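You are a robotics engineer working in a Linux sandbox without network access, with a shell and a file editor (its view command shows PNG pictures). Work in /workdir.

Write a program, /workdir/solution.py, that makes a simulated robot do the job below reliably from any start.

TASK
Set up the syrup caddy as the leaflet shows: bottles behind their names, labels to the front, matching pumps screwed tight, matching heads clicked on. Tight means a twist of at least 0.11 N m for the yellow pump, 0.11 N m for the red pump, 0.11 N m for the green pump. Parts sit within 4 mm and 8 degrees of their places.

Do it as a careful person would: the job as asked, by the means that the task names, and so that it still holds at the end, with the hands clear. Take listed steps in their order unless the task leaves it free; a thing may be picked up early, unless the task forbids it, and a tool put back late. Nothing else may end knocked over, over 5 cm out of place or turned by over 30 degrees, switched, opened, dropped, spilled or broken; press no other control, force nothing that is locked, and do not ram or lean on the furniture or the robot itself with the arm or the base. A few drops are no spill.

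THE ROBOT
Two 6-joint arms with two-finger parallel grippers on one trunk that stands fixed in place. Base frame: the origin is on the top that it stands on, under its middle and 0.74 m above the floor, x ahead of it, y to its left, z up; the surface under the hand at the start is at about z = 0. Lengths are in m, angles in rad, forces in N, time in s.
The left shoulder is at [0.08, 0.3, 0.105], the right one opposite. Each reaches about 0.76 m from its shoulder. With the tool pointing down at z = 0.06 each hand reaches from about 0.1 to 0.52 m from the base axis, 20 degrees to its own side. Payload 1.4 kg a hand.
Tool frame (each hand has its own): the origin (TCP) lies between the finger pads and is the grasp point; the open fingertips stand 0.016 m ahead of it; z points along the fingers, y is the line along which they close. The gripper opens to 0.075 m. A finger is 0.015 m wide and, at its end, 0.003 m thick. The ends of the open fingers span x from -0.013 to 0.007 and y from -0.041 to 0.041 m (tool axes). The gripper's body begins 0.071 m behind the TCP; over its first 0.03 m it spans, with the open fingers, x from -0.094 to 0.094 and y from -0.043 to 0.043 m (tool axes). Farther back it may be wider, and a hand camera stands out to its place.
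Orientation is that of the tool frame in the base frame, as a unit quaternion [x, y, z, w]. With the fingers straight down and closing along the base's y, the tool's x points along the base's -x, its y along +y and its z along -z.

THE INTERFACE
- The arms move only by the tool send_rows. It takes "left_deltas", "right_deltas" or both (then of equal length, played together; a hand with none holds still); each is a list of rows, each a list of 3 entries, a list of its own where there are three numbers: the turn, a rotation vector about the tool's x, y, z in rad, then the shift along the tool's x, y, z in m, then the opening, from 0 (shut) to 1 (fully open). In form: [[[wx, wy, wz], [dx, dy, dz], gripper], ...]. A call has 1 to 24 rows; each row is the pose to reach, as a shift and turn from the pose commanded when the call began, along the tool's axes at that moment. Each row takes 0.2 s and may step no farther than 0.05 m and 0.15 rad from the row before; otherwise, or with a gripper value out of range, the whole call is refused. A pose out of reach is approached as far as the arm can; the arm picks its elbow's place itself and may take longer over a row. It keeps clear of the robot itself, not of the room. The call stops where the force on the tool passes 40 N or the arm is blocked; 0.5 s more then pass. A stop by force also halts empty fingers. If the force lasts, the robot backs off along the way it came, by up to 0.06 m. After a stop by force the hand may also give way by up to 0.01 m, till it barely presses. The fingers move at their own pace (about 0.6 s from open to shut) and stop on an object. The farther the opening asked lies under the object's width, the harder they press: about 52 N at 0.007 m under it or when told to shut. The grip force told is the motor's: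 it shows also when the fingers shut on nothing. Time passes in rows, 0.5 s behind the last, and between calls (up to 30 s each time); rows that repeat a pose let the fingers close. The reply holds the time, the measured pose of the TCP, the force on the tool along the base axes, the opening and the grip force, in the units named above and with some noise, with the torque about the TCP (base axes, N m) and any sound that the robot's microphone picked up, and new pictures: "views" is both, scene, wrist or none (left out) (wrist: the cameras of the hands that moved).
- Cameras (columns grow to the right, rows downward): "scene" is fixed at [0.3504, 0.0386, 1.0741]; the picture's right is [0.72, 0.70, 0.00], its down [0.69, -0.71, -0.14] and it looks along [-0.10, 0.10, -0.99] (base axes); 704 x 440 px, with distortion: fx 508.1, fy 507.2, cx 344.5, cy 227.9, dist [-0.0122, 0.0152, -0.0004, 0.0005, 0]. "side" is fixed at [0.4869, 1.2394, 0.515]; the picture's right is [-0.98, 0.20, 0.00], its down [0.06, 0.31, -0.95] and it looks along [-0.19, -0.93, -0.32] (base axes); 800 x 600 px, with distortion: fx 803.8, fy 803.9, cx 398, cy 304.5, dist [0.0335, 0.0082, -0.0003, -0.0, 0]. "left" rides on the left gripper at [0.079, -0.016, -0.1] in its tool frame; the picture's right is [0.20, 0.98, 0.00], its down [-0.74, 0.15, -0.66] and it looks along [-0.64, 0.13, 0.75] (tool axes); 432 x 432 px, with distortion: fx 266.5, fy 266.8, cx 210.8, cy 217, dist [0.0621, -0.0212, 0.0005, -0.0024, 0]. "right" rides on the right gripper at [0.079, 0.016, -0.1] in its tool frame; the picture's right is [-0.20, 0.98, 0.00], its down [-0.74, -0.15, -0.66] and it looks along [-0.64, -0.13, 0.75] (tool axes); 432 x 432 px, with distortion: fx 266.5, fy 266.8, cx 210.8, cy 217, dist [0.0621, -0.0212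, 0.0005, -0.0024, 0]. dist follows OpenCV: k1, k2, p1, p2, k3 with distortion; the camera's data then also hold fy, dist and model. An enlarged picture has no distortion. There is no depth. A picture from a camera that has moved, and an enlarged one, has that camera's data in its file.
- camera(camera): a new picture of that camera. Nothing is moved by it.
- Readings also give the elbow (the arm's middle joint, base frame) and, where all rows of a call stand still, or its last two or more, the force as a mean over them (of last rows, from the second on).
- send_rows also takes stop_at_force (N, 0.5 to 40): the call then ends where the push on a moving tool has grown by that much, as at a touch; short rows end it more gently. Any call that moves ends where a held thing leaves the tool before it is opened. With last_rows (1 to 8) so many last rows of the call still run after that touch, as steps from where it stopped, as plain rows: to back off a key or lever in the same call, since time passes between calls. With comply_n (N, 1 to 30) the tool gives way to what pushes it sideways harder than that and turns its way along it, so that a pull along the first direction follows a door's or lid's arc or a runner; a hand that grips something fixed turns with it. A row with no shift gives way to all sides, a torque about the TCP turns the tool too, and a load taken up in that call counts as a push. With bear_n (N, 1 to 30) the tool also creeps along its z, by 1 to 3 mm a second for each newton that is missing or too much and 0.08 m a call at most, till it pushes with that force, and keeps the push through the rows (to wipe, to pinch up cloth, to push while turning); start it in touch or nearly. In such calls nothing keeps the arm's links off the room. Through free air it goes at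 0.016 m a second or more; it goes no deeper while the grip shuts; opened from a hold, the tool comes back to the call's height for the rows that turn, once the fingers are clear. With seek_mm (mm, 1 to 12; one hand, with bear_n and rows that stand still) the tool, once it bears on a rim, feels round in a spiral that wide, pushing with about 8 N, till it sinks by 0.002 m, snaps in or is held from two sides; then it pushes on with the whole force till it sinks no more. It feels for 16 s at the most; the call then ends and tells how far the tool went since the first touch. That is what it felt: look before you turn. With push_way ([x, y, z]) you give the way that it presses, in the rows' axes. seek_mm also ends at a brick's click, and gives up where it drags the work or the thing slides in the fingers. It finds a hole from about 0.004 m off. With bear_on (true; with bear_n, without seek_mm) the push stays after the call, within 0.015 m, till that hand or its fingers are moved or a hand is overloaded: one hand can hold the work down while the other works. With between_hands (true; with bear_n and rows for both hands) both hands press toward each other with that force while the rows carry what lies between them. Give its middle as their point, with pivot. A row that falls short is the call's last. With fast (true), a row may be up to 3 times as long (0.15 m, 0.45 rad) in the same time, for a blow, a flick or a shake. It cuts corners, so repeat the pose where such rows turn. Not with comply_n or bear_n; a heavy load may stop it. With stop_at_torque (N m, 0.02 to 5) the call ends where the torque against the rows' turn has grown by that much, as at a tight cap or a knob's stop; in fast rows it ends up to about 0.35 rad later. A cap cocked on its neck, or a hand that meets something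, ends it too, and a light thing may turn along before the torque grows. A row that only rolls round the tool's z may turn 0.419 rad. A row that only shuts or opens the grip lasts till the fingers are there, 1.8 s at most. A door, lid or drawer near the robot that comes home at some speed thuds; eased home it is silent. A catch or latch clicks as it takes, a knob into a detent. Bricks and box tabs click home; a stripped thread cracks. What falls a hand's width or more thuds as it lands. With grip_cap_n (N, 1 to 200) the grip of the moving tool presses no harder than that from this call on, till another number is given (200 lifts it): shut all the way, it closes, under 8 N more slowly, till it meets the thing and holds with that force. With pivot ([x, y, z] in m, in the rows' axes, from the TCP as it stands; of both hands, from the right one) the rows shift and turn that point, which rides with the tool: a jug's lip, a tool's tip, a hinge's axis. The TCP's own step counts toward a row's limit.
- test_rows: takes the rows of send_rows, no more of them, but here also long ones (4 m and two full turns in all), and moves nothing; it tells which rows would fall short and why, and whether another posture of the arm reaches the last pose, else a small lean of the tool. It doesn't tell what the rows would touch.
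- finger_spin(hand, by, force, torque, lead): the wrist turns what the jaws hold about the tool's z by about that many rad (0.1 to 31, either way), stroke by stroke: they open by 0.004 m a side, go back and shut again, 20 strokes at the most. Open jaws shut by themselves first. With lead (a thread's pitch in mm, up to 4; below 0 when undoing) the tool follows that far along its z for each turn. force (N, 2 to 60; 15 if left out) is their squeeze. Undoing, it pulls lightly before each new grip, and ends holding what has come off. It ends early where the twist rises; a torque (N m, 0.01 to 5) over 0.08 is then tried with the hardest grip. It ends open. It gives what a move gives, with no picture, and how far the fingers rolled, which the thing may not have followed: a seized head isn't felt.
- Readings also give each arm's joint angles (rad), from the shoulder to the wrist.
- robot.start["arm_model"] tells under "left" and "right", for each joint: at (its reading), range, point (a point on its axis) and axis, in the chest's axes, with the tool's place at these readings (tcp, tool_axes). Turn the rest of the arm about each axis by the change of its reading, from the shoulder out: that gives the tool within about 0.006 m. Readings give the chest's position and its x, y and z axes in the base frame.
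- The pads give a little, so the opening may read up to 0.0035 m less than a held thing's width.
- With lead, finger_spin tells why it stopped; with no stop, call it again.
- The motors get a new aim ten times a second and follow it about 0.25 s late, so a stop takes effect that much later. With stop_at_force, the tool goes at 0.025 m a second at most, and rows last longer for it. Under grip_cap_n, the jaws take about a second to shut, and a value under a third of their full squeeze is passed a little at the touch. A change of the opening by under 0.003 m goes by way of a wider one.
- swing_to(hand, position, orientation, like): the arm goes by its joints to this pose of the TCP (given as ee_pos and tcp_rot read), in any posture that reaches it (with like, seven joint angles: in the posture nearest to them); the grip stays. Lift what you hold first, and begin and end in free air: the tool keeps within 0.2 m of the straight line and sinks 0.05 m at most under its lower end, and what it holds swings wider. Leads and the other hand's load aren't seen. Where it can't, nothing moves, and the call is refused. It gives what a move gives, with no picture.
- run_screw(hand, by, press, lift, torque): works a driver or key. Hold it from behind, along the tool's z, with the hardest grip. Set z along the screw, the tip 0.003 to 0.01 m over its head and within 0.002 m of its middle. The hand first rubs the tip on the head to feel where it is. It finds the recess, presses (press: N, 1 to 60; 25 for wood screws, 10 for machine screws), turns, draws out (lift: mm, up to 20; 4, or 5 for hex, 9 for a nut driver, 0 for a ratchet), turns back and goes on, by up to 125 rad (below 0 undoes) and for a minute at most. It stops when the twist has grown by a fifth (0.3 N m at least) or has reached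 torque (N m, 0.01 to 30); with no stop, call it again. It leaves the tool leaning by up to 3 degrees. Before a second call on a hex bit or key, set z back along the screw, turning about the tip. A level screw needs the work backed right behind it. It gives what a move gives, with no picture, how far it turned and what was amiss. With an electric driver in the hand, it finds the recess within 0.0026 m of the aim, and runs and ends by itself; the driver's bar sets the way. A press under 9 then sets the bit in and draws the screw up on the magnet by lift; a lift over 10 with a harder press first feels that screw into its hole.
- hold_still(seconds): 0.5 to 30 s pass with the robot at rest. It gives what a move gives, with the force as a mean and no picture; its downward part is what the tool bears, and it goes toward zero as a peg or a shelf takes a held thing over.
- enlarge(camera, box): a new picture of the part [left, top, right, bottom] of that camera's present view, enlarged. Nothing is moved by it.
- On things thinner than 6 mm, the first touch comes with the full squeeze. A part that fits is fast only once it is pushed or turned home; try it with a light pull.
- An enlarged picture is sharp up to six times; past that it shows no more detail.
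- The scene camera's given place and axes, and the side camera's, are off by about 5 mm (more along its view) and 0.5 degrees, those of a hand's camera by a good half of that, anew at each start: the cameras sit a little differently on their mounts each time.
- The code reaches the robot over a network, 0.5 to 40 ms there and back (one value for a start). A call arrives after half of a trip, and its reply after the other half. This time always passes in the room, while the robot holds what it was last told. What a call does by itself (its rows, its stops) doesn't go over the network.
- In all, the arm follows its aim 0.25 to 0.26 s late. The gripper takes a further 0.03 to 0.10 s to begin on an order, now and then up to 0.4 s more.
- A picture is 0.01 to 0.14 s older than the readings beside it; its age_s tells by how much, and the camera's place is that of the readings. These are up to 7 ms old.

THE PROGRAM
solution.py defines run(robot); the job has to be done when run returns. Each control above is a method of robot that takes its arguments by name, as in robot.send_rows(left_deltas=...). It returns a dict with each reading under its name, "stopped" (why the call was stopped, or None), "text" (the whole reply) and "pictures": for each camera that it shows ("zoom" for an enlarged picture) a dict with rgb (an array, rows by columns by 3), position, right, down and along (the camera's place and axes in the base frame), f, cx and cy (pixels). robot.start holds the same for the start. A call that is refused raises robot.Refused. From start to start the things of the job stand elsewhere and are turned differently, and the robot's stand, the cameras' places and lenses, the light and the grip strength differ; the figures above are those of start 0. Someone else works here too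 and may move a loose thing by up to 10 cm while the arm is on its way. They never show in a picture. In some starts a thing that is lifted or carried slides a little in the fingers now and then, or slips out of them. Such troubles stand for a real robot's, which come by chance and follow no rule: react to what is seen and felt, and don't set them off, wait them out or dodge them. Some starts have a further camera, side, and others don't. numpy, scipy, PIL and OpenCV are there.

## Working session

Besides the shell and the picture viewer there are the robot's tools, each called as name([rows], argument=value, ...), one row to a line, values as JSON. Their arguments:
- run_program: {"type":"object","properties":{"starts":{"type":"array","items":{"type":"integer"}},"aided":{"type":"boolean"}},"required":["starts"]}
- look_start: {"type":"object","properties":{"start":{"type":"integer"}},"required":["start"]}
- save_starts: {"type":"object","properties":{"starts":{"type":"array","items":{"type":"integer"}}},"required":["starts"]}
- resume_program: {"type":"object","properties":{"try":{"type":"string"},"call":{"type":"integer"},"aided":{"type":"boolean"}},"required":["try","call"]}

Start 0 reads:
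t: 0.0
left_ee_pos: [0.3974, 0.2952, 0.1256]
left_tcp_rot: [0.0, 1.0, -0.004, -0.002]
left_force: [-0.1, 0.2, 0.4]
left_wrist_torque: [-0.01, 0.03, 0.01]
left_opening: 0.0749
left_finger_force: 0.1
left_joint angles: [0.009, 0.435, 0.0, 1.293, 1.419, 1.562, 0.009]
left_elbow: [0.191, 0.2991, 0.3452]
right_ee_pos: [0.2904, -0.3756, 0.1282]
right_tcp_rot: [0.0, 1.0, -0.004, -0.003]
right_force: [0.0, 1.1, -0.3]
right_wrist_torque: [0.0, 0.0, 0.01]
right_opening: 0.0749
right_finger_force: 0.0
right_joint angles: [-0.264, 0.051, 0.0, 1.761, 1.333, 1.578, -0.264]
right_elbow: [0.0921, -0.3093, 0.3691]
chest position: [-0.0001, -0.0001, 0.1049]
chest axes: [[1.0, 0.0, 0.0], [0.0, 1.0, 0.0], [0.0, 0.0, 1.0]]
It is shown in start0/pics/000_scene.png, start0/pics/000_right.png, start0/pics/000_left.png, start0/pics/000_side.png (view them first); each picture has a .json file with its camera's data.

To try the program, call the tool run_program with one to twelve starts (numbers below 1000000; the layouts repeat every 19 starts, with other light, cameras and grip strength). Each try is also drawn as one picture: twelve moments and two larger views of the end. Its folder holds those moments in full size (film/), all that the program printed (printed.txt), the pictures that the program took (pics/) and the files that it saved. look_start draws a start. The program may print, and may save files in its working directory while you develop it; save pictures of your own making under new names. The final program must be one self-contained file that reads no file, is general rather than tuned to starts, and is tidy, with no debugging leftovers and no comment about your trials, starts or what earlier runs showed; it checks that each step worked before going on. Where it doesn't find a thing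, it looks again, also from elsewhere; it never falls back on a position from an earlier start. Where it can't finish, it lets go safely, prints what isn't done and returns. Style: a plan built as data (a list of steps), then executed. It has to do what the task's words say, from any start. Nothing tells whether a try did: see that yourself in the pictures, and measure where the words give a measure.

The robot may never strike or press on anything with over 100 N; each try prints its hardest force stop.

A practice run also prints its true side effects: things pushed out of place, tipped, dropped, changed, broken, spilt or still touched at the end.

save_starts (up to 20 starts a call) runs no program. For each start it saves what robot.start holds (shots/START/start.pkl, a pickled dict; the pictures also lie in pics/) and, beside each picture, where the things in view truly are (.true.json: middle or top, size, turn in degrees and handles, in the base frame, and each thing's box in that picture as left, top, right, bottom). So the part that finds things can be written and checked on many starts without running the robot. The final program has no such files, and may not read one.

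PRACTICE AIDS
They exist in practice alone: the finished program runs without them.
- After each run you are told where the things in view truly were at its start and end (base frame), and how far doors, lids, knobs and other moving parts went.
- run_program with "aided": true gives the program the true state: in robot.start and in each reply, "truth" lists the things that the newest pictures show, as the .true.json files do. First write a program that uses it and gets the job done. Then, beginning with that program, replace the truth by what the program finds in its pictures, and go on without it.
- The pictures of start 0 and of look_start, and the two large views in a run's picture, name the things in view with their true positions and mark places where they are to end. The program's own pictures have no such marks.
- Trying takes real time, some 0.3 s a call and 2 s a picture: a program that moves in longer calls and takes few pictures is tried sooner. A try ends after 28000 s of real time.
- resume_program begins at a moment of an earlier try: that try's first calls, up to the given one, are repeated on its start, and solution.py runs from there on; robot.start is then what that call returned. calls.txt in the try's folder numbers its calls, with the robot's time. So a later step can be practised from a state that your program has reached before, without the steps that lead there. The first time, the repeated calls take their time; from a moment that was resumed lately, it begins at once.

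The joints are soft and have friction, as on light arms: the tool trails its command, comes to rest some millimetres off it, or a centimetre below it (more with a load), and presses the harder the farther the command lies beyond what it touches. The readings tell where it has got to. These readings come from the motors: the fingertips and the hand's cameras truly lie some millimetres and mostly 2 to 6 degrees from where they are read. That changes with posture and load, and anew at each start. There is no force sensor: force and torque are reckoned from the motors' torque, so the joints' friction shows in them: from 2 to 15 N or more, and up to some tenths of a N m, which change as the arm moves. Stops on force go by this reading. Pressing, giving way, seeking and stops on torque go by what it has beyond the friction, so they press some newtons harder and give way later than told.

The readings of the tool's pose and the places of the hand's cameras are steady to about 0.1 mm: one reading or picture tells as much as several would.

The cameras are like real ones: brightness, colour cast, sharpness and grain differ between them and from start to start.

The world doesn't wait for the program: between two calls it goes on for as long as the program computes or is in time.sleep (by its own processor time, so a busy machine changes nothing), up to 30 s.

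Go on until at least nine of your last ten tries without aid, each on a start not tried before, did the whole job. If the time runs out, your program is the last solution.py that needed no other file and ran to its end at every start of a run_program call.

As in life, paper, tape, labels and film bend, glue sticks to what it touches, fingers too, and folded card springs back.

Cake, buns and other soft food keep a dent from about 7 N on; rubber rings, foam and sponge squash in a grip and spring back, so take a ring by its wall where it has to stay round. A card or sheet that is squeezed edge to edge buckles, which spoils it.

```bash
cd /workdir; ls -laR . | head -60; cat start0/pics/*.json | head -200; nproc; free -g; python3 -V; pip list 2>/dev/null
```

```text
.:
total 16
drwxr-xr-x  4 agent agent 4096 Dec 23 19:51 .
drwxr-xr-x 22 root  root  4096 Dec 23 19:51 ..
drwxr-xr-x  2 agent agent 4096 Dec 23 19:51 pics
drwxr-xr-x  3 agent agent 4096 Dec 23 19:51 start0

./pics:
total 8
drwxr-xr-x 2 agent agent 4096 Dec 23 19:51 .
drwxr-xr-x 4 agent agent 4096 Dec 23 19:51 ..

./start0:
total 12
drwxr-xr-x 3 agent agent 4096 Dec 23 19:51 .
drwxr-xr-x 4 agent agent 4096 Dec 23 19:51 ..
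drwxr-xr-x 2 agent agent 4096 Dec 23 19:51 pics

./start0/pics:
total 1352
drwxr-xr-x 2 agent agent   4096 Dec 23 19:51 .
drwxr-xr-x 3 agent agent   4096 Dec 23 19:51 ..
-rw-r--r-- 1 agent agent    277 Jan  1  1970 000_left.json
-rw-r--r-- 1 agent agent 201248 Jan  1  1970 000_left.png
-rw-r--r-- 1 agent agent    278 Jan  1  1970 000_right.json
-rw-r--r-- 1 agent agent 174416 Jan  1  1970 000_right.png
-rw-r--r-- 1 agent agent    274 Jan  1  1970 000_scene.json
-rw-r--r-- 1 agent agent 363662 Jan  1  1970 000_scene.png
-rw-r--r-- 1 agent agent    273 Jan  1  1970 000_side.json
-rw-r--r-- 1 agent agent 610423 Jan  1  1970 000_side.png
{"position": [0.3194, 0.2803, 0.2262], "right": [-0.2029, 0.9791, -0.0077], "down": [0.741, 0.1586, 0.6525], "along": [0.6402, 0.1268, -0.7577], "f": 266.5, "cx": 210.8, "cy": 217.0, "fy": 266.8, "dist": [0.0621, -0.0212, 0.0005, -0.0024, 0], "model": "radial", "age_s": 0.097}{"position": [0.2133, -0.359, 0.2284], "right": [0.2033, 0.9791, -0.0076], "down": [0.7425, -0.1491, 0.6531], "along": [0.6384, -0.1383, -0.7572], "f": 266.5, "cx": 210.8, "cy": 217.0, "fy": 266.8, "dist": [0.0621, -0.0212, 0.0005, -0.0024, 0], "model": "radial", "age_s": 0.12}{"position": [0.3504, 0.0386, 1.0741], "right": [0.7175, 0.6965, 0.0], "down": [0.69, -0.7108, -0.1367], "along": [-0.0952, 0.0981, -0.9906], "f": 508.1, "cx": 344.5, "cy": 227.9, "fy": 507.2, "dist": [-0.0122, 0.0152, -0.0004, 0.0005, 0], "model": "radial", "age_s": 0.112}{"position": [0.4869, 1.2394, 0.515], "right": [-0.9798, 0.1999, 0.0], "down": [0.0631, 0.3091, -0.9489], "along": [-0.1897, -0.9298, -0.3155], "f": 803.8, "cx": 398.0, "cy": 304.5, "fy": 803.9, "dist": [0.0335, 0.0082, -0.0003, -0.0, 0], "model": "radial", "age_s": 0.102}2
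               total        used        free      shared  buff/cache   available
Mem:               3           0           3           0           0           3
Swap:              0           0           0
Python 3.13.15
```

View /workdir/start0/pics/000_scene.png

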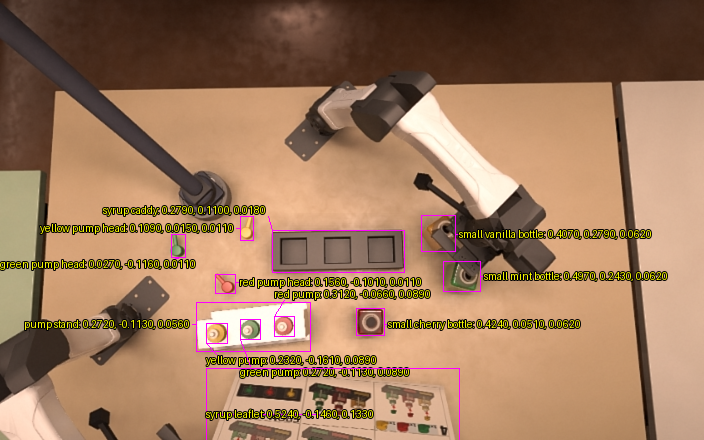

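View /workdir/start0/pics/000_side.png

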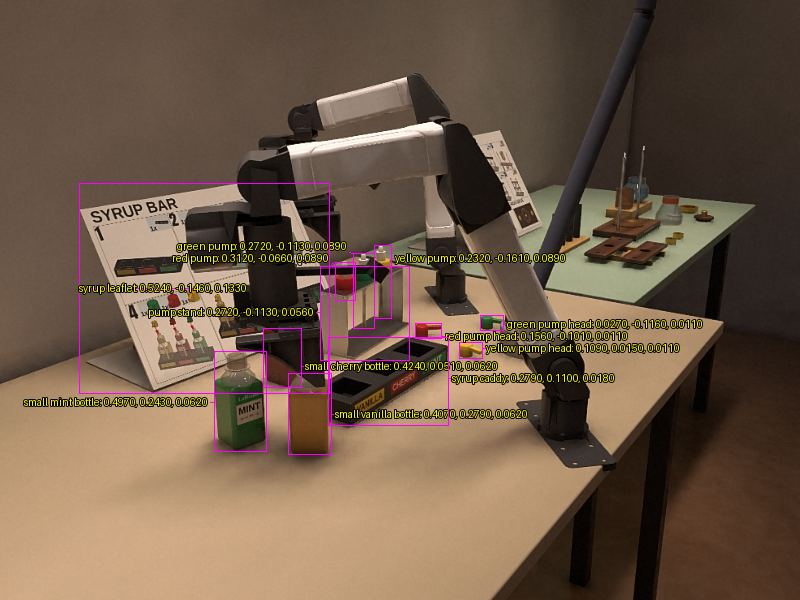

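View /workdir/start0/pics/000_left.png

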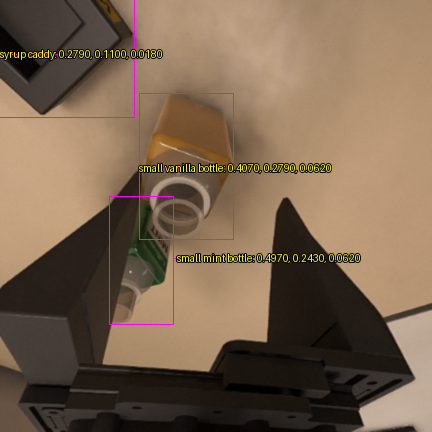

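View /workdir/start0/pics/000_right.png

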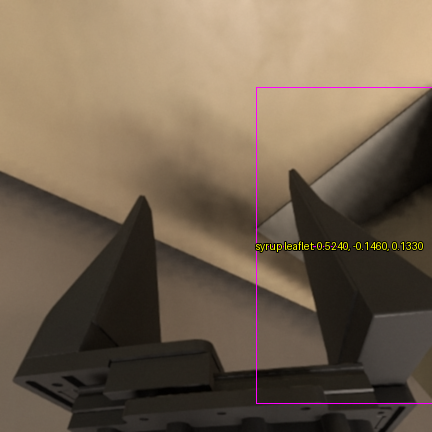

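save_starts(starts=[0,1,2,3,4,5,6,7,8,9,10,11,12,13,14,15,16,17,18])

```text
shots/0: start.pkl, pics/000_scene.true.json, pics/000_right.true.json, pics/000_left.true.json, pics/000_side.true.json
shots/1: start.pkl, pics/000_scene.true.json, pics/000_right.true.json, pics/000_left.true.json, pics/000_side.true.json
shots/2: start.pkl, pics/000_scene.true.json, pics/000_right.true.json, pics/000_left.true.json, pics/000_side.true.json
shots/3: start.pkl, pics/000_scene.true.json, pics/000_right.true.json, pics/000_left.true.json, pics/000_side.true.json
shots/4: start.pkl, pics/000_scene.true.json, pics/000_right.true.json, pics/000_left.true.json, pics/000_side.true.json
shots/5: start.pkl, pics/000_scene.true.json, pics/000_right.true.json, pics/000_left.true.json, pics/000_side.true.json
shots/6: start.pkl, pics/000_scene.true.json, pics/000_right.true.json, pics/000_left.true.json, pics/000_side.true.json
shots/7: start.pkl, pics/000_scene.true.json, pics/000_right.true.json, pics/000_left.true.json, pics/000_side.true.json
shots/8: start.pkl, pics/000_scene.true.json, pics/000_right.true.json, pics/000_left.true.json, pics/000_side.true.json
shots/9: start.pkl, pics/000_scene.true.json, pics/000_right.true.json, pics/000_left.true.json, pics/000_side.true.json
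shots/10: start.pkl, pics/000_scene.true.json, pics/000_right.true.json, pics/000_left.true.json, pics/000_side.true.json
shots/11: start.pkl, pics/000_scene.true.json, pics/000_right.true.json, pics/000_left.true.json, pics/000_side.true.json
shots/12: start.pkl, pics/000_scene.true.json, pics/000_right.true.json, pics/000_left.true.json, pics/000_side.true.json
shots/13: start.pkl, pics/000_scene.true.json, pics/000_right.true.json, pics/000_left.true.json, pics/000_side.true.json
shots/14: start.pkl, pics/000_scene.true.json, pics/000_right.true.json, pics/000_left.true.json, pics/000_side.true.json
shots/15: start.pkl, pics/000_scene.true.json, pics/000_right.true.json, pics/000_left.true.json, pics/000_side.true.json
shots/16: start.pkl, pics/000_scene.true.json, pics/000_right.true.json, pics/000_left.true.json, pics/000_side.true.json
shots/17: start.pkl, pics/000_scene.true.json, pics/000_right.true.json, pics/000_left.true.json, pics/000_side.true.json
shots/18: start.pkl, pics/000_scene.true.json, pics/000_right.true.json, pics/000_left.true.json, pics/000_side.true.json
```

```bash
cd /workdir; ls -R shots | head -40; cat shots/0/pics/*scene.true.json; python3 -c "
import numpy, scipy, cv2, PIL
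print(numpy.__version__, scipy.__version__, cv2.__version__, PIL.__version__)
import pickle
s=pickle.load(open('shots/0/start.pkl','rb'))
for k,v in s.items():
    if k=='pictures':
        for c,p in v.items(): print(c,{a:(b.shape if a=='rgb' else b) for a,b in p.items()})
    else: print(k,repr(v))
"; python3 -c "import matplotlib; print(matplotlib.__version__)"; python3 -c "import torch"; python3 -c "import sklearn"; which gcc g++ cc
```

```text
shots:
0
1
10
11
12
13
14
15
16
17
18
2
3
4
5
6
7
8
9

shots/0:
pics
start.pkl

shots/0/pics:
000_left.json
000_left.png
000_left.true.json
000_right.json
000_right.png
000_right.true.json
000_scene.json
000_scene.png
000_scene.true.json
000_side.json
000_side.png
000_side.true.json

shots/1:
{"time_s": 0.0, "things": [{"name": "small vanilla bottle", "centre": [0.407, 0.279, 0.062], "size": [0.05, 0.05, 0.124], "yaw": 78.0, "tilt": 0, "foot_top_z": [0.0, 0.124], "box": [421, 215, 455, 251]}, {"name": "small cherry bottle", "centre": [0.424, 0.051, 0.062], "size": [0.05, 0.05, 0.124], "yaw": -137.0, "tilt": 0, "foot_top_z": [0.0, 0.124], "box": [356, 308, 384, 335]}, {"name": "small mint bottle", "centre": [0.497, 0.243, 0.062], "size": [0.05, 0.05, 0.124], "yaw": -151.0, "tilt": 0, "foot_top_z": [0.0, 0.124], "box": [443, 261, 480, 291]}, {"name": "yellow pump", "centre": [0.232, -0.161, 0.089], "size": [0.035, 0.035, 0.138], "yaw": -130.0, "tilt": 0, "foot_top_z": [0.02, 0.158], "box": [206, 323, 227, 343]}, {"name": "yellow pump head", "centre": [0.109, 0.015, 0.011], "size": [0.024, 0.048, 0.021], "yaw": -149.0, "tilt": 0, "foot_top_z": [0.0, 0.021], "box": [240, 216, 253, 240]}, {"name": "red pump", "centre": [0.312, -0.066, 0.089], "size": [0.035, 0.035, 0.138], "yaw": -130.0, "tilt": 0, "foot_top_z": [0.02, 0.158], "box":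 [274, 316, 294, 336]}, {"name": "red pump head", "centre": [0.156, -0.101, 0.011], "size": [0.024, 0.048, 0.021], "yaw": -93.0, "tilt": 0, "foot_top_z": [0.0, 0.021], "box": [215, 274, 235, 293]}, {"name": "green pump", "centre": [0.272, -0.113, 0.089], "size": [0.035, 0.035, 0.138], "yaw": -130.0, "tilt": 0, "foot_top_z": [0.02, 0.158], "box": [240, 319, 260, 339]}, {"name": "green pump head", "centre": [0.027, -0.116, 0.011], "size": [0.024, 0.048, 0.021], "yaw": -126.0, "tilt": 0, "foot_top_z": [0.0, 0.021], "box": [171, 234, 185, 257]}, {"name": "syrup caddy", "centre": [0.279, 0.11, 0.018], "size": [0.27, 0.08, 0.036], "yaw": -135.0, "tilt": 0, "foot_top_z": [0.0, 0.036], "box": [272, 230, 404, 272]}, {"name": "pump stand", "centre": [0.272, -0.113, 0.056], "size": [0.2, 0.08, 0.112], "yaw": -130.0, "tilt": 0, "foot_top_z": [0.0, 0.112], "box": [196, 302, 310, 351]}, {"name": "syrup leaflet", "centre": [0.524, -0.146, 0.133], "size": [0.42, 0.193, 0.265], "yaw": -141.0, "tilt": 0, "foot_top_z": [0.0, 0.265], "box": [206, 368, 459, 457]}]}2.3.5 1.16.1 4.12.0 12.3.0
stopped None
text 't: 0.0\nleft_ee_pos: [0.3974, 0.2952, 0.1256]\nleft_tcp_rot: [0.0, 1.0, -0.004, -0.002]\nleft_force: [-0.1, 0.2, 0.4]\nleft_wrist_torque: [-0.01, 0.03, 0.01]\nleft_opening: 0.0749\nleft_finger_force: 0.1\nleft_joint angles: [0.009, 0.435, 0.0, 1.293, 1.419, 1.562, 0.009]\nleft_elbow: [0.191, 0.2991, 0.3452]\nright_ee_pos: [0.2904, -0.3756, 0.1282]\nright_tcp_rot: [0.0, 1.0, -0.004, -0.003]\nright_force: [0.0, 1.1, -0.3]\nright_wrist_torque: [0.0, 0.0, 0.01]\nright_opening: 0.0749\nright_finger_force: 0.0\nright_joint angles: [-0.264, 0.051, 0.0, 1.761, 1.333, 1.578, -0.264]\nright_elbow: [0.0921, -0.3093, 0.3691]\nchest position: [-0.0001, -0.0001, 0.1049]\nchest axes: [[1.0, 0.0, 0.0],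 [0.0, 1.0, 0.0], [0.0, 0.0, 1.0]]'
t 0.0
left_ee_pos [0.3974, 0.2952, 0.1256]
left_tcp_rot [0.0, 1.0, -0.004, -0.002]
left_force [-0.1, 0.2, 0.4]
left_wrist_torque [-0.01, 0.03, 0.01]
left_opening 0.0749
left_finger_force 0.1
left_joint angles [0.009, 0.435, 0.0, 1.293, 1.419, 1.562, 0.009]
left_elbow [0.191, 0.2991, 0.3452]
right_ee_pos [0.2904, -0.3756, 0.1282]
right_tcp_rot [0.0, 1.0, -0.004, -0.003]
right_force [0.0, 1.1, -0.3]
right_wrist_torque [0.0, 0.0, 0.01]
right_opening 0.0749
right_finger_force 0.0
right_joint angles [-0.264, 0.051, 0.0, 1.761, 1.333, 1.578, -0.264]
right_elbow [0.0921, -0.3093, 0.3691]
chest position [-0.0001, -0.0001, 0.1049]
chest axes [[1.0, 0.0, 0.0], [0.0, 1.0, 0.0], [0.0, 0.0, 1.0]]
scene {'position': array([0.3504, 0.0386, 1.0741]), 'right': array([0.7175, 0.6965, 0.    ]), 'down': array([ 0.69  , -0.7108, -0.1367]), 'along': array([-0.0952,  0.0981, -0.9906]), 'f': 508.1, 'cx': 344.5, 'cy': 227.9, 'fy': 507.2, 'dist': array([-0.0122,  0.0152, -0.0004,  0.0005,  0.    ]), 'model': 'radial', 'age_s': 0.112, 'rgb': (440, 704, 3)}
right {'position': array([ 0.2133, -0.359 ,  0.2284]), 'right': array([ 0.2033,  0.9791, -0.0076]), 'down': array([ 0.7425, -0.1491,  0.6531]), 'along': array([ 0.6384, -0.1383, -0.7572]), 'f': 266.5, 'cx': 210.8, 'cy': 217.0, 'fy': 266.8, 'dist': array([ 0.0621, -0.0212,  0.0005, -0.0024,  0.    ]), 'model': 'radial', 'age_s': 0.12, 'rgb': (432, 432, 3)}
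left {'position': array([0.3194, 0.2803, 0.2262]), 'right': array([-0.2029,  0.9791, -0.0077]), 'down': array([0.741 , 0.1586, 0.6525]), 'along': array([ 0.6402,  0.1268, -0.7577]), 'f': 266.5, 'cx': 210.8, 'cy': 217.0, 'fy': 266.8, 'dist': array([ 0.0621, -0.0212,  0.0005, -0.0024,  0.    ]), 'model': 'radial', 'age_s': 0.097, 'rgb': (432, 432, 3)}
side {'position': array([0.4869, 1.2394, 0.515 ]), 'right': array([-0.9798,  0.1999,  0.    ]), 'down': array([ 0.0631,  0.3091, -0.9489]), 'along': array([-0.1897, -0.9298, -0.3155]), 'f': 803.8, 'cx': 398.0, 'cy': 304.5, 'fy': 803.9, 'dist': array([ 0.0335,  0.0082, -0.0003, -0.    ,  0.    ]), 'model': 'radial', 'age_s': 0.102, 'rgb': (600, 800, 3)}
arm_model {'left': {'at': [0.00873, 0.43406, 0.0, 1.29294, 1.41808, 1.56224, 0.0089], 'range': [[-2.58309, 3.01942], [-1.53589, 2.05949], [0.0, 0.0], [0.03491, 3.05433], [-1.53589, 1.53589], [0.03491, 3.10669], [-2.05949, 2.05949]], 'point': [[0.06, 0.3, -0.0409], [0.08, 0.2998, 0.0], [0.08, 0.2998, 0.0], [0.191, 0.2988, 0.2396], [0.4424, 0.2966, 0.2607], [0.4816, 0.2963, 0.1866], [0.442, 0.2963, 0.1514]], 'axis': [[0.0, 0.0, -1.0], [0.0088, 1.0, 0.0], [0.0, 0.0, 0.0], [0.0088, 1.0, 0.0], [0.0088, 1.0, 0.0], [1.0, -0.0088, -0.0034], [0.0035, 0.0086, 1.0]], 'slides': [False, False, False, False, False, False, False], 'tcp': [0.3975, 0.2952, 0.0206], 'tool_axes': [[-1.0, -0.0001, 0.0035], [-0.0002, 1.0, -0.0086], [-0.0035, -0.0086, -1.0]]}, 'right': {'at': [-0.26424, 0.05114, 0.0, 1.76139, 1.33361, 1.57848, -0.26389], 'range': [[-2.58309, 3.01942], [-1.53589, 2.05949], [0.0, 0.0], [0.03491, 3.05433], [-1.53589, 1.53589], [0.03491, 3.10669], [-2.05949, 2.05949]], 'point': [[0.06, -0.3, -0.0409], [0.0793, -0.3052, 0.0], [0.0793, -0.3052, 0.0], [0.0923, -0.3087, 0.2637], [0.3358, -0.3746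, 0.2633], [0.3736, -0.3849, 0.1891], [0.3353, -0.3748, 0.154]], 'axis': [[0.0, 0.0, 1.0], [0.2612, 0.9653, 0.0], [0.0, 0.0, 0.0], [0.2612, 0.9653, 0.0], [0.2612, 0.9653, 0.0], [-0.9653, 0.2612, 0.0046], [-0.0064, -0.0062, -1.0]], 'slides': [False, False, False, False, False, False, False], 'tcp': [0.2904, -0.3756, 0.0233], 'tool_axes': [[-1.0, 0.0003, 0.0064], [0.0003, 1.0, -0.0062], [-0.0064, -0.0062, -1.0]]}}Traceback (most recent call last):
  File "<string>", line 1, in <module>
    import matplotlib; print(matplotlib.__version__)
    ^^^^^^^^^^^^^^^^^
ModuleNotFoundError: No module named 'matplotlib'
Traceback (most recent call last):
  File "<string>", line 1, in <module>
    import torch
ModuleNotFoundError: No module named 'torch'
Traceback (most recent call last):
  File "<string>", line 1, in <module>
    import sklearn
ModuleNotFoundError: No module named 'sklearn'
which: no gcc in (/usr/local/sbin:/usr/local/bin:/usr/sbin:/usr/bin:/sbin:/bin)
which: no g++ in (/usr/local/sbin:/usr/local/bin:/usr/sbin:/usr/bin:/sbin:/bin)
which: no cc in (/usr/local/sbin:/usr/local/bin:/usr/sbin:/usr/bin:/sbin:/bin)
```

```bash
cd /workdir; mkdir -p dev; cat > dev/sum.py <<'E'
import json,pickle,numpy as np,cv2
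ims=[];sd=[]
for i in range(19):
    s=pickle.load(open(f'shots/{i}/start.pkl','rb'))
    t=json.load(open(f'shots/{i}/pics/000_scene.true.json'))
    print(i, list(s['pictures']), s['left_ee_pos'], s['right_ee_pos'], s['pictures']['scene']['position'], s['pictures']['scene']['right'],s['pictures']['scene']['along'], s['pictures']['scene']['f'], s['pictures']['scene']['rgb'].shape, s['chest position'])
    for th in t['things']:
        print('    ',th['name'],th['centre'],th['size'],th['yaw'])
    im=s['pictures']['scene']['rgb'].copy()
    cv2.putText(im,str(i),(10,30),0,1,(255,255,0),2)
    ims.append(cv2.resize(im,(704,440)))
    if 'side' in s['pictures']:
        im=s['pictures']['side']['rgb'].copy();cv2.putText(im,str(i),(10,30),0,1,(255,255,0),2);sd.append(im)
ims.append(ims[0]*0)
for k in range(4):
    g=(ims+[ims[-1]]*6)[k*6:k*6+6]
    cv2.imwrite(f'dev/sc{k}.png',np.vstack([np.hstack(g[0:2]),np.hstack(g[2:4]),np.hstack(g[4:6])])[:,:,::-1])
print(len(sd))
sd+= [sd[0]*0]*20
for k in range(3):
    g=sd[k*4:k*4+4]
    cv2.imwrite(f'dev/sd{k}.png',np.vstack([np.hstack(g[0:2]),np.hstack(g[2:4])])[:,:,::-1])
E
python3 dev/sum.py
```

```text
0 ['scene', 'right', 'left', 'side'] [0.3974, 0.2952, 0.1256] [0.2904, -0.3756, 0.1282] [0.3504 0.0386 1.0741] [0.7175 0.6965 0.    ] [-0.0952  0.0981 -0.9906] 508.1 (440, 704, 3) [-0.0001, -0.0001, 0.1049]
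     small vanilla bottle [0.407, 0.279, 0.062] [0.05, 0.05, 0.124] 78.0
     small cherry bottle [0.424, 0.051, 0.062] [0.05, 0.05, 0.124] -137.0
     small mint bottle [0.497, 0.243, 0.062] [0.05, 0.05, 0.124] -151.0
     yellow pump [0.232, -0.161, 0.089] [0.035, 0.035, 0.138] -130.0
     yellow pump head [0.109, 0.015, 0.011] [0.024, 0.048, 0.021] -149.0
     red pump [0.312, -0.066, 0.089] [0.035, 0.035, 0.138] -130.0
     red pump head [0.156, -0.101, 0.011] [0.024, 0.048, 0.021] -93.0
     green pump [0.272, -0.113, 0.089] [0.035, 0.035, 0.138] -130.0
     green pump head [0.027, -0.116, 0.011] [0.024, 0.048, 0.021] -126.0
     syrup caddy [0.279, 0.11, 0.018] [0.27, 0.08, 0.036] -135.0
     pump stand [0.272, -0.113, 0.056] [0.2, 0.08, 0.112] -130.0
     syrup leaflet [0.524, -0.146, 0.133] [0.42, 0.193, 0.265] -141.0
1 ['scene', 'right', 'left', 'side'] [0.3043, 0.2959, 0.1344] [0.3976, -0.2958, 0.1244] [ 0.197  -0.3168  1.0986] [ 0.9471 -0.3208  0.    ] [ 0.0494  0.1458 -0.9881] 397.9 (440, 704, 3) [0.0, -0.0, 0.1051]
     small vanilla bottle [0.118, -0.078, 0.062] [0.05, 0.05, 0.124] -7.0
     small cherry bottle [0.279, -0.014, 0.062] [0.05, 0.05, 0.124] 17.0
     small mint bottle [0.129, 0.062, 0.062] [0.05, 0.05, 0.124] 86.0
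     yellow pump [0.583, -0.22, 0.089] [0.035, 0.035, 0.138] -28.0
     yellow pump head [0.41, -0.309, 0.011] [0.024, 0.048, 0.021] -41.0
     red pump [0.474, -0.161, 0.089] [0.035, 0.035, 0.138] -28.0
     red pump head [0.34, -0.372, 0.011] [0.024, 0.048, 0.021] -14.0
     green pump [0.528, -0.19, 0.089] [0.035, 0.035, 0.138] -28.0
     green pump head [0.44, -0.454, 0.011] [0.024, 0.048, 0.021] -2.0
     pump stand [0.528, -0.19, 0.056] [0.2, 0.08, 0.112] -28.0
     syrup caddy [0.279, -0.18, 0.018] [0.27, 0.08, 0.036] -45.0
     syrup leaflet [0.562, 0.076, 0.133] [0.42, 0.193, 0.265] -45.0
2 ['scene', 'right', 'left', 'side'] [0.3959, 0.2952, 0.1243] [0.3042, -0.2963, 0.127] [0.1899 0.2648 1.0661] [-0.5675 -0.8234  0.    ] [ 0.098  -0.0675 -0.9929] 431.4 (440, 704, 3) [0.0, -0.0, 0.1051]
     small vanilla bottle [0.379, 0.367, 0.062] [0.05, 0.05, 0.124] -47.0
     small cherry bottle [0.438, 0.103, 0.062] [0.05, 0.05, 0.124] 100.0
     small mint bottle [0.541, 0.237, 0.062] [0.05, 0.05, 0.124] 51.0
     yellow pump [0.294, -0.071, 0.089] [0.035, 0.035, 0.138] -164.0
     yellow pump head [0.121, 0.098, 0.011] [0.024, 0.048, 0.021] -131.0
     red pump [0.413, -0.036, 0.089] [0.035, 0.035, 0.138] -164.0
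     red pump head [0.158, 0.008, 0.011] [0.024, 0.048, 0.021] 80.0
     green pump [0.354, -0.054, 0.089] [0.035, 0.035, 0.138] -164.0
     green pump head [0.108, -0.056, 0.011] [0.024, 0.048, 0.021] -107.0
     syrup caddy [0.315, 0.145, 0.018] [0.27, 0.08, 0.036] -135.0
     pump stand [0.354, -0.054, 0.056] [0.2, 0.08, 0.112] -164.0
     syrup leaflet [0.566, -0.127, 0.133] [0.42, 0.193, 0.265] -136.0
3 ['scene', 'right', 'left', 'side'] [0.3928, 0.296, 0.1249] [0.3063, -0.2956, 0.1297] [0.563 0.335 1.038] [-0.4885  0.8725  0.    ] [-0.2823 -0.1581 -0.9462] 537.3 (440, 704, 3) [0.0001, -0.0, 0.1049]
     small vanilla bottle [0.439, 0.37, 0.062] [0.05, 0.05, 0.124] -128.0
     small cherry bottle [0.464, 0.176, 0.062] [0.05, 0.05, 0.124] -19.0
     small mint bottle [0.535, 0.275, 0.062] [0.05, 0.05, 0.124] -151.0
     yellow pump [0.255, -0.03, 0.089] [0.035, 0.035, 0.138] -143.0
     yellow pump head [0.148, 0.216, 0.011] [0.024, 0.048, 0.021] -152.0
     red pump [0.354, 0.045, 0.089] [0.035, 0.035, 0.138] -143.0
     red pump head [0.103, 0.143, 0.011] [0.024, 0.048, 0.021] -122.0
     green pump [0.304, 0.007, 0.089] [0.035, 0.035, 0.138] -143.0
     green pump head [0.153, -0.048, 0.011] [0.024, 0.048, 0.021] -131.0
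     syrup caddy [0.315, 0.216, 0.018] [0.27, 0.08, 0.036] -135.0
     pump stand [0.304, 0.007, 0.056] [0.2, 0.08, 0.112] -143.0
     syrup leaflet [0.562, -0.025, 0.133] [0.42, 0.193, 0.265] -127.0
4 ['scene', 'right', 'left', 'side'] [0.3953, 0.2955, 0.1237] [0.3042, -0.2963, 0.1267] [0.5419 0.1386 1.4252] [0.4537 0.8912 0.    ] [-0.185   0.0942 -0.9782] 576.8 (440, 704, 3) [-0.0001, -0.0001, 0.105]
     small vanilla bottle [0.4, 0.428, 0.062] [0.05, 0.05, 0.124] -152.0
     small cherry bottle [0.438, 0.173, 0.062] [0.05, 0.05, 0.124] 5.0
     small mint bottle [0.506, 0.288, 0.062] [0.05, 0.05, 0.124] -85.0
     yellow pump [0.263, -0.029, 0.089] [0.035, 0.035, 0.138] -157.0
     yellow pump head [0.105, 0.152, 0.011] [0.024, 0.048, 0.021] -131.0
     red pump [0.377, 0.018, 0.089] [0.035, 0.035, 0.138] -157.0
     red pump head [0.07, 0.105, 0.011] [0.024, 0.048, 0.021] -86.0
     green pump [0.32, -0.006, 0.089] [0.035, 0.035, 0.138] -157.0
     green pump head [0.099, -0.052, 0.011] [0.024, 0.048, 0.021] -101.0
     syrup caddy [0.315, 0.216, 0.018] [0.27, 0.08, 0.036] -135.0
     pump stand [0.32, -0.006, 0.056] [0.2, 0.08, 0.112] -157.0
     syrup leaflet [0.616, -0.031, 0.133] [0.42, 0.193, 0.265] -138.0
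5 ['scene', 'right', 'left', 'side'] [0.3945, 0.2954, 0.1244] [0.2977, -0.2437, 0.1277] [-0.0421  0.4915  1.3702] [-0.6474 -0.7622  0.    ] [ 0.2386 -0.2026 -0.9497] 596.5 (440, 704, 3) [-0.0001, 0.0001, 0.105]
     small vanilla bottle [0.331, 0.384, 0.062] [0.05, 0.05, 0.124] -79.0
     small cherry bottle [0.463, 0.158, 0.062] [0.05, 0.05, 0.124] -158.0
     small mint bottle [0.553, 0.309, 0.062] [0.05, 0.05, 0.124] 52.0
     yellow pump [0.278, 0.009, 0.089] [0.035, 0.035, 0.138] -143.0
     yellow pump head [0.136, 0.21, 0.011] [0.024, 0.048, 0.021] -179.0
     red pump [0.378, 0.083, 0.089] [0.035, 0.035, 0.138] -143.0
     red pump head [0.158, 0.046, 0.011] [0.024, 0.048, 0.021] -152.0
     green pump [0.328, 0.046, 0.089] [0.035, 0.035, 0.138] -143.0
     green pump head [0.13, 0.002, 0.011] [0.024, 0.048, 0.021] -125.0
     syrup caddy [0.315, 0.216, 0.018] [0.27, 0.08, 0.036] -135.0
     pump stand [0.328, 0.046, 0.056] [0.2, 0.08, 0.112] -143.0
     syrup leaflet [0.539, -0.088, 0.133] [0.42, 0.193, 0.265] -136.0
6 ['scene', 'right', 'left', 'side'] [0.3959, 0.2956, 0.1361] [0.307, -0.295, 0.1796] [-0.1012  0.1829  1.047 ] [ 0.2881 -0.9576  0.    ] [ 0.3477  0.1046 -0.9317] 596.5 (440, 704, 3) [0.0001, 0.0, 0.1051]
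     small vanilla bottle [0.378, 0.469, 0.062] [0.05, 0.05, 0.124] 34.0
     small cherry bottle [0.445, 0.194, 0.062] [0.05, 0.05, 0.124] -154.0
     small mint bottle [0.473, 0.304, 0.062] [0.05, 0.05, 0.124] 44.0
     yellow pump [0.278, 0.043, 0.089] [0.035, 0.035, 0.138] -153.0
     yellow pump head [0.132, 0.237, 0.011] [0.024, 0.048, 0.021] -172.0
     red pump [0.388, 0.099, 0.089] [0.035, 0.035, 0.138] -153.0
     red pump head [0.117, 0.089, 0.011] [0.024, 0.048, 0.021] -122.0
     green pump [0.333, 0.071, 0.089] [0.035, 0.035, 0.138] -153.0
     green pump head [0.189, -0.04, 0.011] [0.024, 0.048, 0.021] -147.0
     syrup caddy [0.279, 0.251, 0.018] [0.27, 0.08, 0.036] -135.0
     pump stand [0.333, 0.071, 0.056] [0.2, 0.08, 0.112] -153.0
     syrup leaflet [0.495, -0.065, 0.133] [0.42, 0.193, 0.265] -139.0
7 ['scene', 'right', 'left', 'side'] [0.3968, 0.2958, 0.1264] [0.2909, -0.3735, 0.127] [-0.1087  0.3992  1.3682] [-0.5191 -0.8547  0.    ] [ 0.3007 -0.1826 -0.9361] 596.5 (440, 704, 3) [-0.0, 0.0001, 0.1051]
     small vanilla bottle [0.467, 0.38, 0.062] [0.05, 0.05, 0.124] 96.0
     small cherry bottle [0.4, 0.028, 0.062] [0.05, 0.05, 0.124] -152.0
     small mint bottle [0.487, 0.075, 0.062] [0.05, 0.05, 0.124] -134.0
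     yellow pump [0.22, -0.125, 0.089] [0.035, 0.035, 0.138] -128.0
     yellow pump head [0.201, -0.001, 0.011] [0.024, 0.048, 0.021] -49.0
     red pump [0.296, -0.027, 0.089] [0.035, 0.035, 0.138] -128.0
     red pump head [0.146, 0.082, 0.011] [0.024, 0.048, 0.021] -140.0
     green pump [0.258, -0.076, 0.089] [0.035, 0.035, 0.138] -128.0
     green pump head [0.092, -0.1, 0.011] [0.024, 0.048, 0.021] -159.0
     syrup caddy [0.315, 0.145, 0.018] [0.27, 0.08, 0.036] -135.0
     pump stand [0.258, -0.076, 0.056] [0.2, 0.08, 0.112] -128.0
     syrup leaflet [0.534, -0.106, 0.133] [0.42, 0.193, 0.265] -138.0
8 ['scene', 'right', 'left', 'side'] [0.3038, 0.2963, 0.1336] [0.3049, -0.2962, 0.127] [0.4677 0.0294 1.3658] [0.4188 0.9081 0.    ] [-0.1799  0.083  -0.9802] 596.5 (440, 704, 3) [-0.0, 0.0002, 0.1049]
     small vanilla bottle [0.392, 0.26, 0.062] [0.05, 0.05, 0.124] -153.0
     small cherry bottle [0.353, 0.099, 0.062] [0.05, 0.05, 0.124] -7.0
     small mint bottle [0.503, 0.131, 0.062] [0.05, 0.05, 0.124] -98.0
     yellow pump [0.218, -0.133, 0.089] [0.035, 0.035, 0.138] -120.0
     yellow pump head [0.108, 0.026, 0.011] [0.024, 0.048, 0.021] -150.0
     red pump [0.279, -0.026, 0.089] [0.035, 0.035, 0.138] -120.0
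     red pump head [0.087, -0.052, 0.011] [0.024, 0.048, 0.021] -123.0
     green pump [0.249, -0.08, 0.089] [0.035, 0.035, 0.138] -120.0
     green pump head [0.049, 0.103, 0.011] [0.024, 0.048, 0.021] -144.0
     syrup caddy [0.244, 0.145, 0.018] [0.27, 0.08, 0.036] -135.0
     pump stand [0.249, -0.08, 0.056] [0.2, 0.08, 0.112] -120.0
     syrup leaflet [0.572, -0.053, 0.133] [0.42, 0.193, 0.265] -131.0
9 ['scene', 'right', 'left', 'side'] [0.398, 0.2956, 0.1308] [0.306, -0.296, 0.1269] [0.1858 0.4268 1.0365] [-0.9305 -0.3663  0.    ] [ 0.1015 -0.2577 -0.9609] 428.1 (440, 704, 3) [-0.0001, 0.0, 0.1051]
     small vanilla bottle [0.436, 0.372, 0.062] [0.05, 0.05, 0.124] 59.0
     small cherry bottle [0.478, 0.184, 0.062] [0.05, 0.05, 0.124] 156.0
     small mint bottle [0.524, 0.338, 0.062] [0.05, 0.05, 0.124] -87.0
     yellow pump [0.312, -0.056, 0.089] [0.035, 0.035, 0.138] -112.0
     yellow pump head [0.211, 0.05, 0.011] [0.024, 0.048, 0.021] -156.0
     red pump [0.359, 0.059, 0.089] [0.035, 0.035, 0.138] -112.0
     red pump head [0.133, 0.038, 0.011] [0.024, 0.048, 0.021] -142.0
     green pump [0.336, 0.001, 0.089] [0.035, 0.035, 0.138] -112.0
     green pump head [0.078, 0.092, 0.011] [0.024, 0.048, 0.021] -147.0
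     syrup caddy [0.315, 0.216, 0.018] [0.27, 0.08, 0.036] -135.0
     pump stand [0.336, 0.001, 0.056] [0.2, 0.08, 0.112] -112.0
     syrup leaflet [0.554, -0.063, 0.133] [0.42, 0.193, 0.265] -132.0
10 ['scene', 'right', 'left', 'side'] [0.3929, 0.2956, 0.127] [0.2921, -0.3739, 0.1284] [0.3685 0.0021 1.1033] [0.9258 0.378  0.    ] [-0.07    0.1713 -0.9827] 465.9 (440, 704, 3) [0.0001, -0.0001, 0.1051]
     small vanilla bottle [0.454, 0.32, 0.062] [0.05, 0.05, 0.124] -128.0
     small cherry bottle [0.452, 0.089, 0.062] [0.05, 0.05, 0.124] -18.0
     small mint bottle [0.541, 0.256, 0.062] [0.05, 0.05, 0.124] -138.0
     yellow pump [0.258, -0.069, 0.089] [0.035, 0.035, 0.138] -166.0
     yellow pump head [0.094, 0.058, 0.011] [0.024, 0.048, 0.021] -147.0
     red pump [0.378, -0.04, 0.089] [0.035, 0.035, 0.138] -166.0
     red pump head [0.13, 0.109, 0.011] [0.024, 0.048, 0.021] -141.0
     green pump [0.318, -0.054, 0.089] [0.035, 0.035, 0.138] -166.0
     green pump head [0.172, -0.133, 0.011] [0.024, 0.048, 0.021] -118.0
     syrup caddy [0.315, 0.145, 0.018] [0.27, 0.08, 0.036] -135.0
     pump stand [0.318, -0.054, 0.056] [0.2, 0.08, 0.112] -166.0
     syrup leaflet [0.538, -0.144, 0.133] [0.42, 0.193, 0.265] -139.0
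11 ['scene', 'right', 'left', 'side'] [0.3967, 0.2958, 0.1271] [0.3046, -0.2961, 0.127] [0.1671 0.3711 1.0311] [-0.9103 -0.4139  0.    ] [ 0.1056 -0.2323 -0.9669] 441.6 (440, 704, 3) [-0.0001, 0.0, 0.105]
     small vanilla bottle [0.435, 0.341, 0.062] [0.05, 0.05, 0.124] 114.0
     small cherry bottle [0.46, 0.127, 0.062] [0.05, 0.05, 0.124] 12.0
     small mint bottle [0.558, 0.165, 0.062] [0.05, 0.05, 0.124] -98.0
     yellow pump [0.306, -0.13, 0.089] [0.035, 0.035, 0.138] -115.0
     yellow pump head [0.126, 0.092, 0.011] [0.024, 0.048, 0.021] -142.0
     red pump [0.358, -0.018, 0.089] [0.035, 0.035, 0.138] -115.0
     red pump head [0.159, -0.04, 0.011] [0.024, 0.048, 0.021] -143.0
     green pump [0.332, -0.074, 0.089] [0.035, 0.035, 0.138] -115.0
     green pump head [0.156, -0.114, 0.011] [0.024, 0.048, 0.021] -146.0
     syrup caddy [0.315, 0.145, 0.018] [0.27, 0.08, 0.036] -135.0
     pump stand [0.332, -0.074, 0.056] [0.2, 0.08, 0.112] -115.0
     syrup leaflet [0.578, -0.107, 0.133] [0.42, 0.193, 0.265] -131.0
12 ['scene', 'right', 'left', 'side'] [0.396, 0.2955, 0.1289] [0.2973, -0.2434, 0.1275] [-0.0055  0.119   0.9806] [ 0.0079 -1.      0.    ] [ 0.3108  0.0025 -0.9505] 413.2 (440, 704, 3) [0.0001, -0.0, 0.105]
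     small vanilla bottle [0.48, 0.287, 0.062] [0.05, 0.05, 0.124] -92.0
     small cherry bottle [0.441, 0.043, 0.062] [0.05, 0.05, 0.124] -128.0
     small mint bottle [0.559, 0.165, 0.062] [0.05, 0.05, 0.124] -134.0
     yellow pump [0.242, -0.122, 0.089] [0.035, 0.035, 0.138] -139.0
     yellow pump head [0.151, 0.059, 0.011] [0.024, 0.048, 0.021] -178.0
     red pump [0.335, -0.04, 0.089] [0.035, 0.035, 0.138] -139.0
     red pump head [0.113, -0.002, 0.011] [0.024, 0.048, 0.021] -133.0
     green pump [0.289, -0.081, 0.089] [0.035, 0.035, 0.138] -139.0
     green pump head [0.137, -0.097, 0.011] [0.024, 0.048, 0.021] -142.0
     pump stand [0.289, -0.081, 0.056] [0.2, 0.08, 0.112] -139.0
     syrup caddy [0.315, 0.145, 0.018] [0.27, 0.08, 0.036] -135.0
     syrup leaflet [0.501, -0.192, 0.133] [0.42, 0.193, 0.265] -132.0
13 ['scene', 'right', 'left', 'side'] [0.3973, 0.2954, 0.1273] [0.3962, -0.2989, 0.1292] [-0.144   0.2831  1.3491] [-0.0917 -0.9958  0.    ] [ 0.2915 -0.0268 -0.9562] 596.5 (440, 704, 3) [0.0, 0.0001, 0.1051]
     small vanilla bottle [0.461, 0.224, 0.062] [0.05, 0.05, 0.124] 54.0
     small cherry bottle [0.398, 0.124, 0.062] [0.05, 0.05, 0.124] -46.0
     small mint bottle [0.495, 0.395, 0.062] [0.05, 0.05, 0.124] -120.0
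     yellow pump [0.225, -0.07, 0.089] [0.035, 0.035, 0.138] -127.0
     yellow pump head [0.164, 0.114, 0.011] [0.024, 0.048, 0.021] -56.0
     red pump [0.3, 0.028, 0.089] [0.035, 0.035, 0.138] -127.0
     red pump head [0.067, 0.049, 0.011] [0.024, 0.048, 0.021] -117.0
     green pump [0.262, -0.021, 0.089] [0.035, 0.035, 0.138] -127.0
     green pump head [0.124, 0.002, 0.011] [0.024, 0.048, 0.021] 77.0
     syrup caddy [0.315, 0.216, 0.018] [0.27, 0.08, 0.036] -135.0
     syrup leaflet [0.463, -0.088, 0.133] [0.42, 0.193, 0.265] -136.0
     pump stand [0.262, -0.021, 0.056] [0.2, 0.08, 0.112] -127.0
14 ['scene', 'right', 'left', 'side'] [0.3942, 0.2952, 0.1243] [0.3067, -0.2959, 0.1266] [-0.0846  0.4     1.3344] [-0.5631 -0.8264  0.    ] [ 0.2898 -0.1975 -0.9365] 596.5 (440, 704, 3) [0.0001, -0.0001, 0.1052]
     small vanilla bottle [0.387, 0.355, 0.062] [0.05, 0.05, 0.124] -57.0
     small cherry bottle [0.483, 0.088, 0.062] [0.05, 0.05, 0.124] -23.0
     small mint bottle [0.503, 0.195, 0.062] [0.05, 0.05, 0.124] -78.0
     yellow pump [0.352, -0.101, 0.089] [0.035, 0.035, 0.138] -128.0
     yellow pump head [0.222, 0.19, 0.011] [0.024, 0.048, 0.021] 109.0
     red pump [0.428, -0.003, 0.089] [0.035, 0.035, 0.138] -128.0
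     red pump head [0.215, -0.013, 0.011] [0.024, 0.048, 0.021] -93.0
     green pump [0.39, -0.052, 0.089] [0.035, 0.035, 0.138] -128.0
     green pump head [0.111, -0.045, 0.011] [0.024, 0.048, 0.021] -130.0
     syrup caddy [0.35, 0.18, 0.018] [0.27, 0.08, 0.036] -135.0
     pump stand [0.39, -0.052, 0.056] [0.2, 0.08, 0.112] -128.0
     syrup leaflet [0.606, -0.086, 0.133] [0.42, 0.193, 0.265] -134.0
15 ['scene', 'right', 'left', 'side'] [0.3947, 0.2951, 0.1443] [0.2374, -0.4587, 0.127] [0.0311 0.4666 1.3939] [-0.8618 -0.5072  0.    ] [ 0.165  -0.2804 -0.9456] 596.2 (440, 704, 3) [-0.0001, 0.0001, 0.105]
     small vanilla bottle [0.379, 0.327, 0.062] [0.05, 0.05, 0.124] -131.0
     small cherry bottle [0.449, 0.057, 0.062] [0.05, 0.05, 0.124] 37.0
     small mint bottle [0.538, 0.132, 0.062] [0.05, 0.05, 0.124] -34.0
     yellow pump [0.304, -0.113, 0.089] [0.035, 0.035, 0.138] -142.0
     yellow pump head [0.096, 0.072, 0.011] [0.024, 0.048, 0.021] -161.0
     red pump [0.402, -0.037, 0.089] [0.035, 0.035, 0.138] -142.0
     red pump head [0.104, -0.051, 0.011] [0.024, 0.048, 0.021] -81.0
     green pump [0.353, -0.075, 0.089] [0.035, 0.035, 0.138] -142.0
     green pump head [0.019, -0.106, 0.011] [0.024, 0.048, 0.021] -166.0
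     syrup caddy [0.279, 0.11, 0.018] [0.27, 0.08, 0.036] -135.0
     pump stand [0.353, -0.075, 0.056] [0.2, 0.08, 0.112] -142.0
     syrup leaflet [0.526, -0.16, 0.133] [0.42, 0.193, 0.265] -137.0
16 ['scene', 'right', 'left', 'side'] [0.3983, 0.2948, 0.1192] [0.3048, -0.2959, 0.127] [-0.0701  0.1107  1.0443] [ 0.1593 -0.9872  0.    ] [ 0.3046  0.0492 -0.9512] 495.0 (440, 704, 3) [-0.0, -0.0, 0.105]
     small vanilla bottle [0.37, 0.387, 0.062] [0.05, 0.05, 0.124] -118.0
     small cherry bottle [0.448, 0.099, 0.062] [0.05, 0.05, 0.124] -124.0
     small mint bottle [0.496, 0.276, 0.062] [0.05, 0.05, 0.124] 38.0
     yellow pump [0.242, -0.026, 0.089] [0.035, 0.035, 0.138] -163.0
     yellow pump head [0.093, 0.162, 0.011] [0.024, 0.048, 0.021] 26.0
     red pump [0.36, 0.01, 0.089] [0.035, 0.035, 0.138] -163.0
     red pump head [0.072, 0.092, 0.011] [0.024, 0.048, 0.021] -154.0
     green pump [0.301, -0.008, 0.089] [0.035, 0.035, 0.138] -163.0
     green pump head [0.144, -0.111, 0.011] [0.024, 0.048, 0.021] -129.0
     syrup caddy [0.279, 0.18, 0.018] [0.27, 0.08, 0.036] -135.0
     pump stand [0.301, -0.008, 0.056] [0.2, 0.08, 0.112] -163.0
     syrup leaflet [0.544, -0.075, 0.133] [0.42, 0.193, 0.265] -131.0
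17 ['scene', 'right', 'left', 'side'] [0.3963, 0.2955, 0.1245] [0.3047, -0.2956, 0.1268] [-0.1761  0.2068  1.3822] [-0.1016 -0.9948  0.    ] [ 0.3364 -0.0344 -0.9411] 596.5 (440, 704, 3) [-0.0, 0.0002, 0.1048]
     small vanilla bottle [0.456, 0.37, 0.062] [0.05, 0.05, 0.124] -103.0
     small cherry bottle [0.429, 0.167, 0.062] [0.05, 0.05, 0.124] 34.0
     small mint bottle [0.584, 0.257, 0.062] [0.05, 0.05, 0.124] -100.0
     yellow pump [0.298, -0.023, 0.089] [0.035, 0.035, 0.138] -113.0
     yellow pump head [0.115, 0.18, 0.011] [0.024, 0.048, 0.021] -178.0
     red pump [0.347, 0.091, 0.089] [0.035, 0.035, 0.138] -113.0
     red pump head [0.07, 0.076, 0.011] [0.024, 0.048, 0.021] -94.0
     green pump [0.322, 0.034, 0.089] [0.035, 0.035, 0.138] -113.0
     green pump head [0.158, -0.078, 0.011] [0.024, 0.048, 0.021] -108.0
     syrup caddy [0.315, 0.216, 0.018] [0.27, 0.08, 0.036] -135.0
     pump stand [0.322, 0.034, 0.056] [0.2, 0.08, 0.112] -113.0
     syrup leaflet [0.561, -0.038, 0.133] [0.42, 0.193, 0.265] -137.0
18 ['scene', 'right', 'left', 'side'] [0.3971, 0.2955, 0.1276] [0.302, -0.2957, 0.1276] [-0.1961  0.2862  1.3692] [-0.2416 -0.9704  0.    ] [ 0.3311 -0.0825 -0.94  ] 596.5 (440, 704, 3) [0.0001, 0.0001, 0.1049]
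     small vanilla bottle [0.48, 0.379, 0.062] [0.05, 0.05, 0.124] 86.0
     small cherry bottle [0.403, 0.157, 0.062] [0.05, 0.05, 0.124] -118.0
     small mint bottle [0.569, 0.209, 0.062] [0.05, 0.05, 0.124] 179.0
     yellow pump [0.259, -0.042, 0.089] [0.035, 0.035, 0.138] -142.0
     yellow pump head [0.182, 0.1, 0.011] [0.024, 0.048, 0.021] -157.0
     red pump [0.356, 0.035, 0.089] [0.035, 0.035, 0.138] -142.0
     red pump head [0.05, 0.106, 0.011] [0.024, 0.048, 0.021] -125.0
     green pump [0.307, -0.004, 0.089] [0.035, 0.035, 0.138] -142.0
     green pump head [0.134, -0.047, 0.011] [0.024, 0.048, 0.021] -123.0
     syrup caddy [0.315, 0.216, 0.018] [0.27, 0.08, 0.036] -135.0
     pump stand [0.307, -0.004, 0.056] [0.2, 0.08, 0.112] -142.0
     syrup leaflet [0.535, -0.057, 0.133] [0.42, 0.193, 0.265] -133.0
19
```

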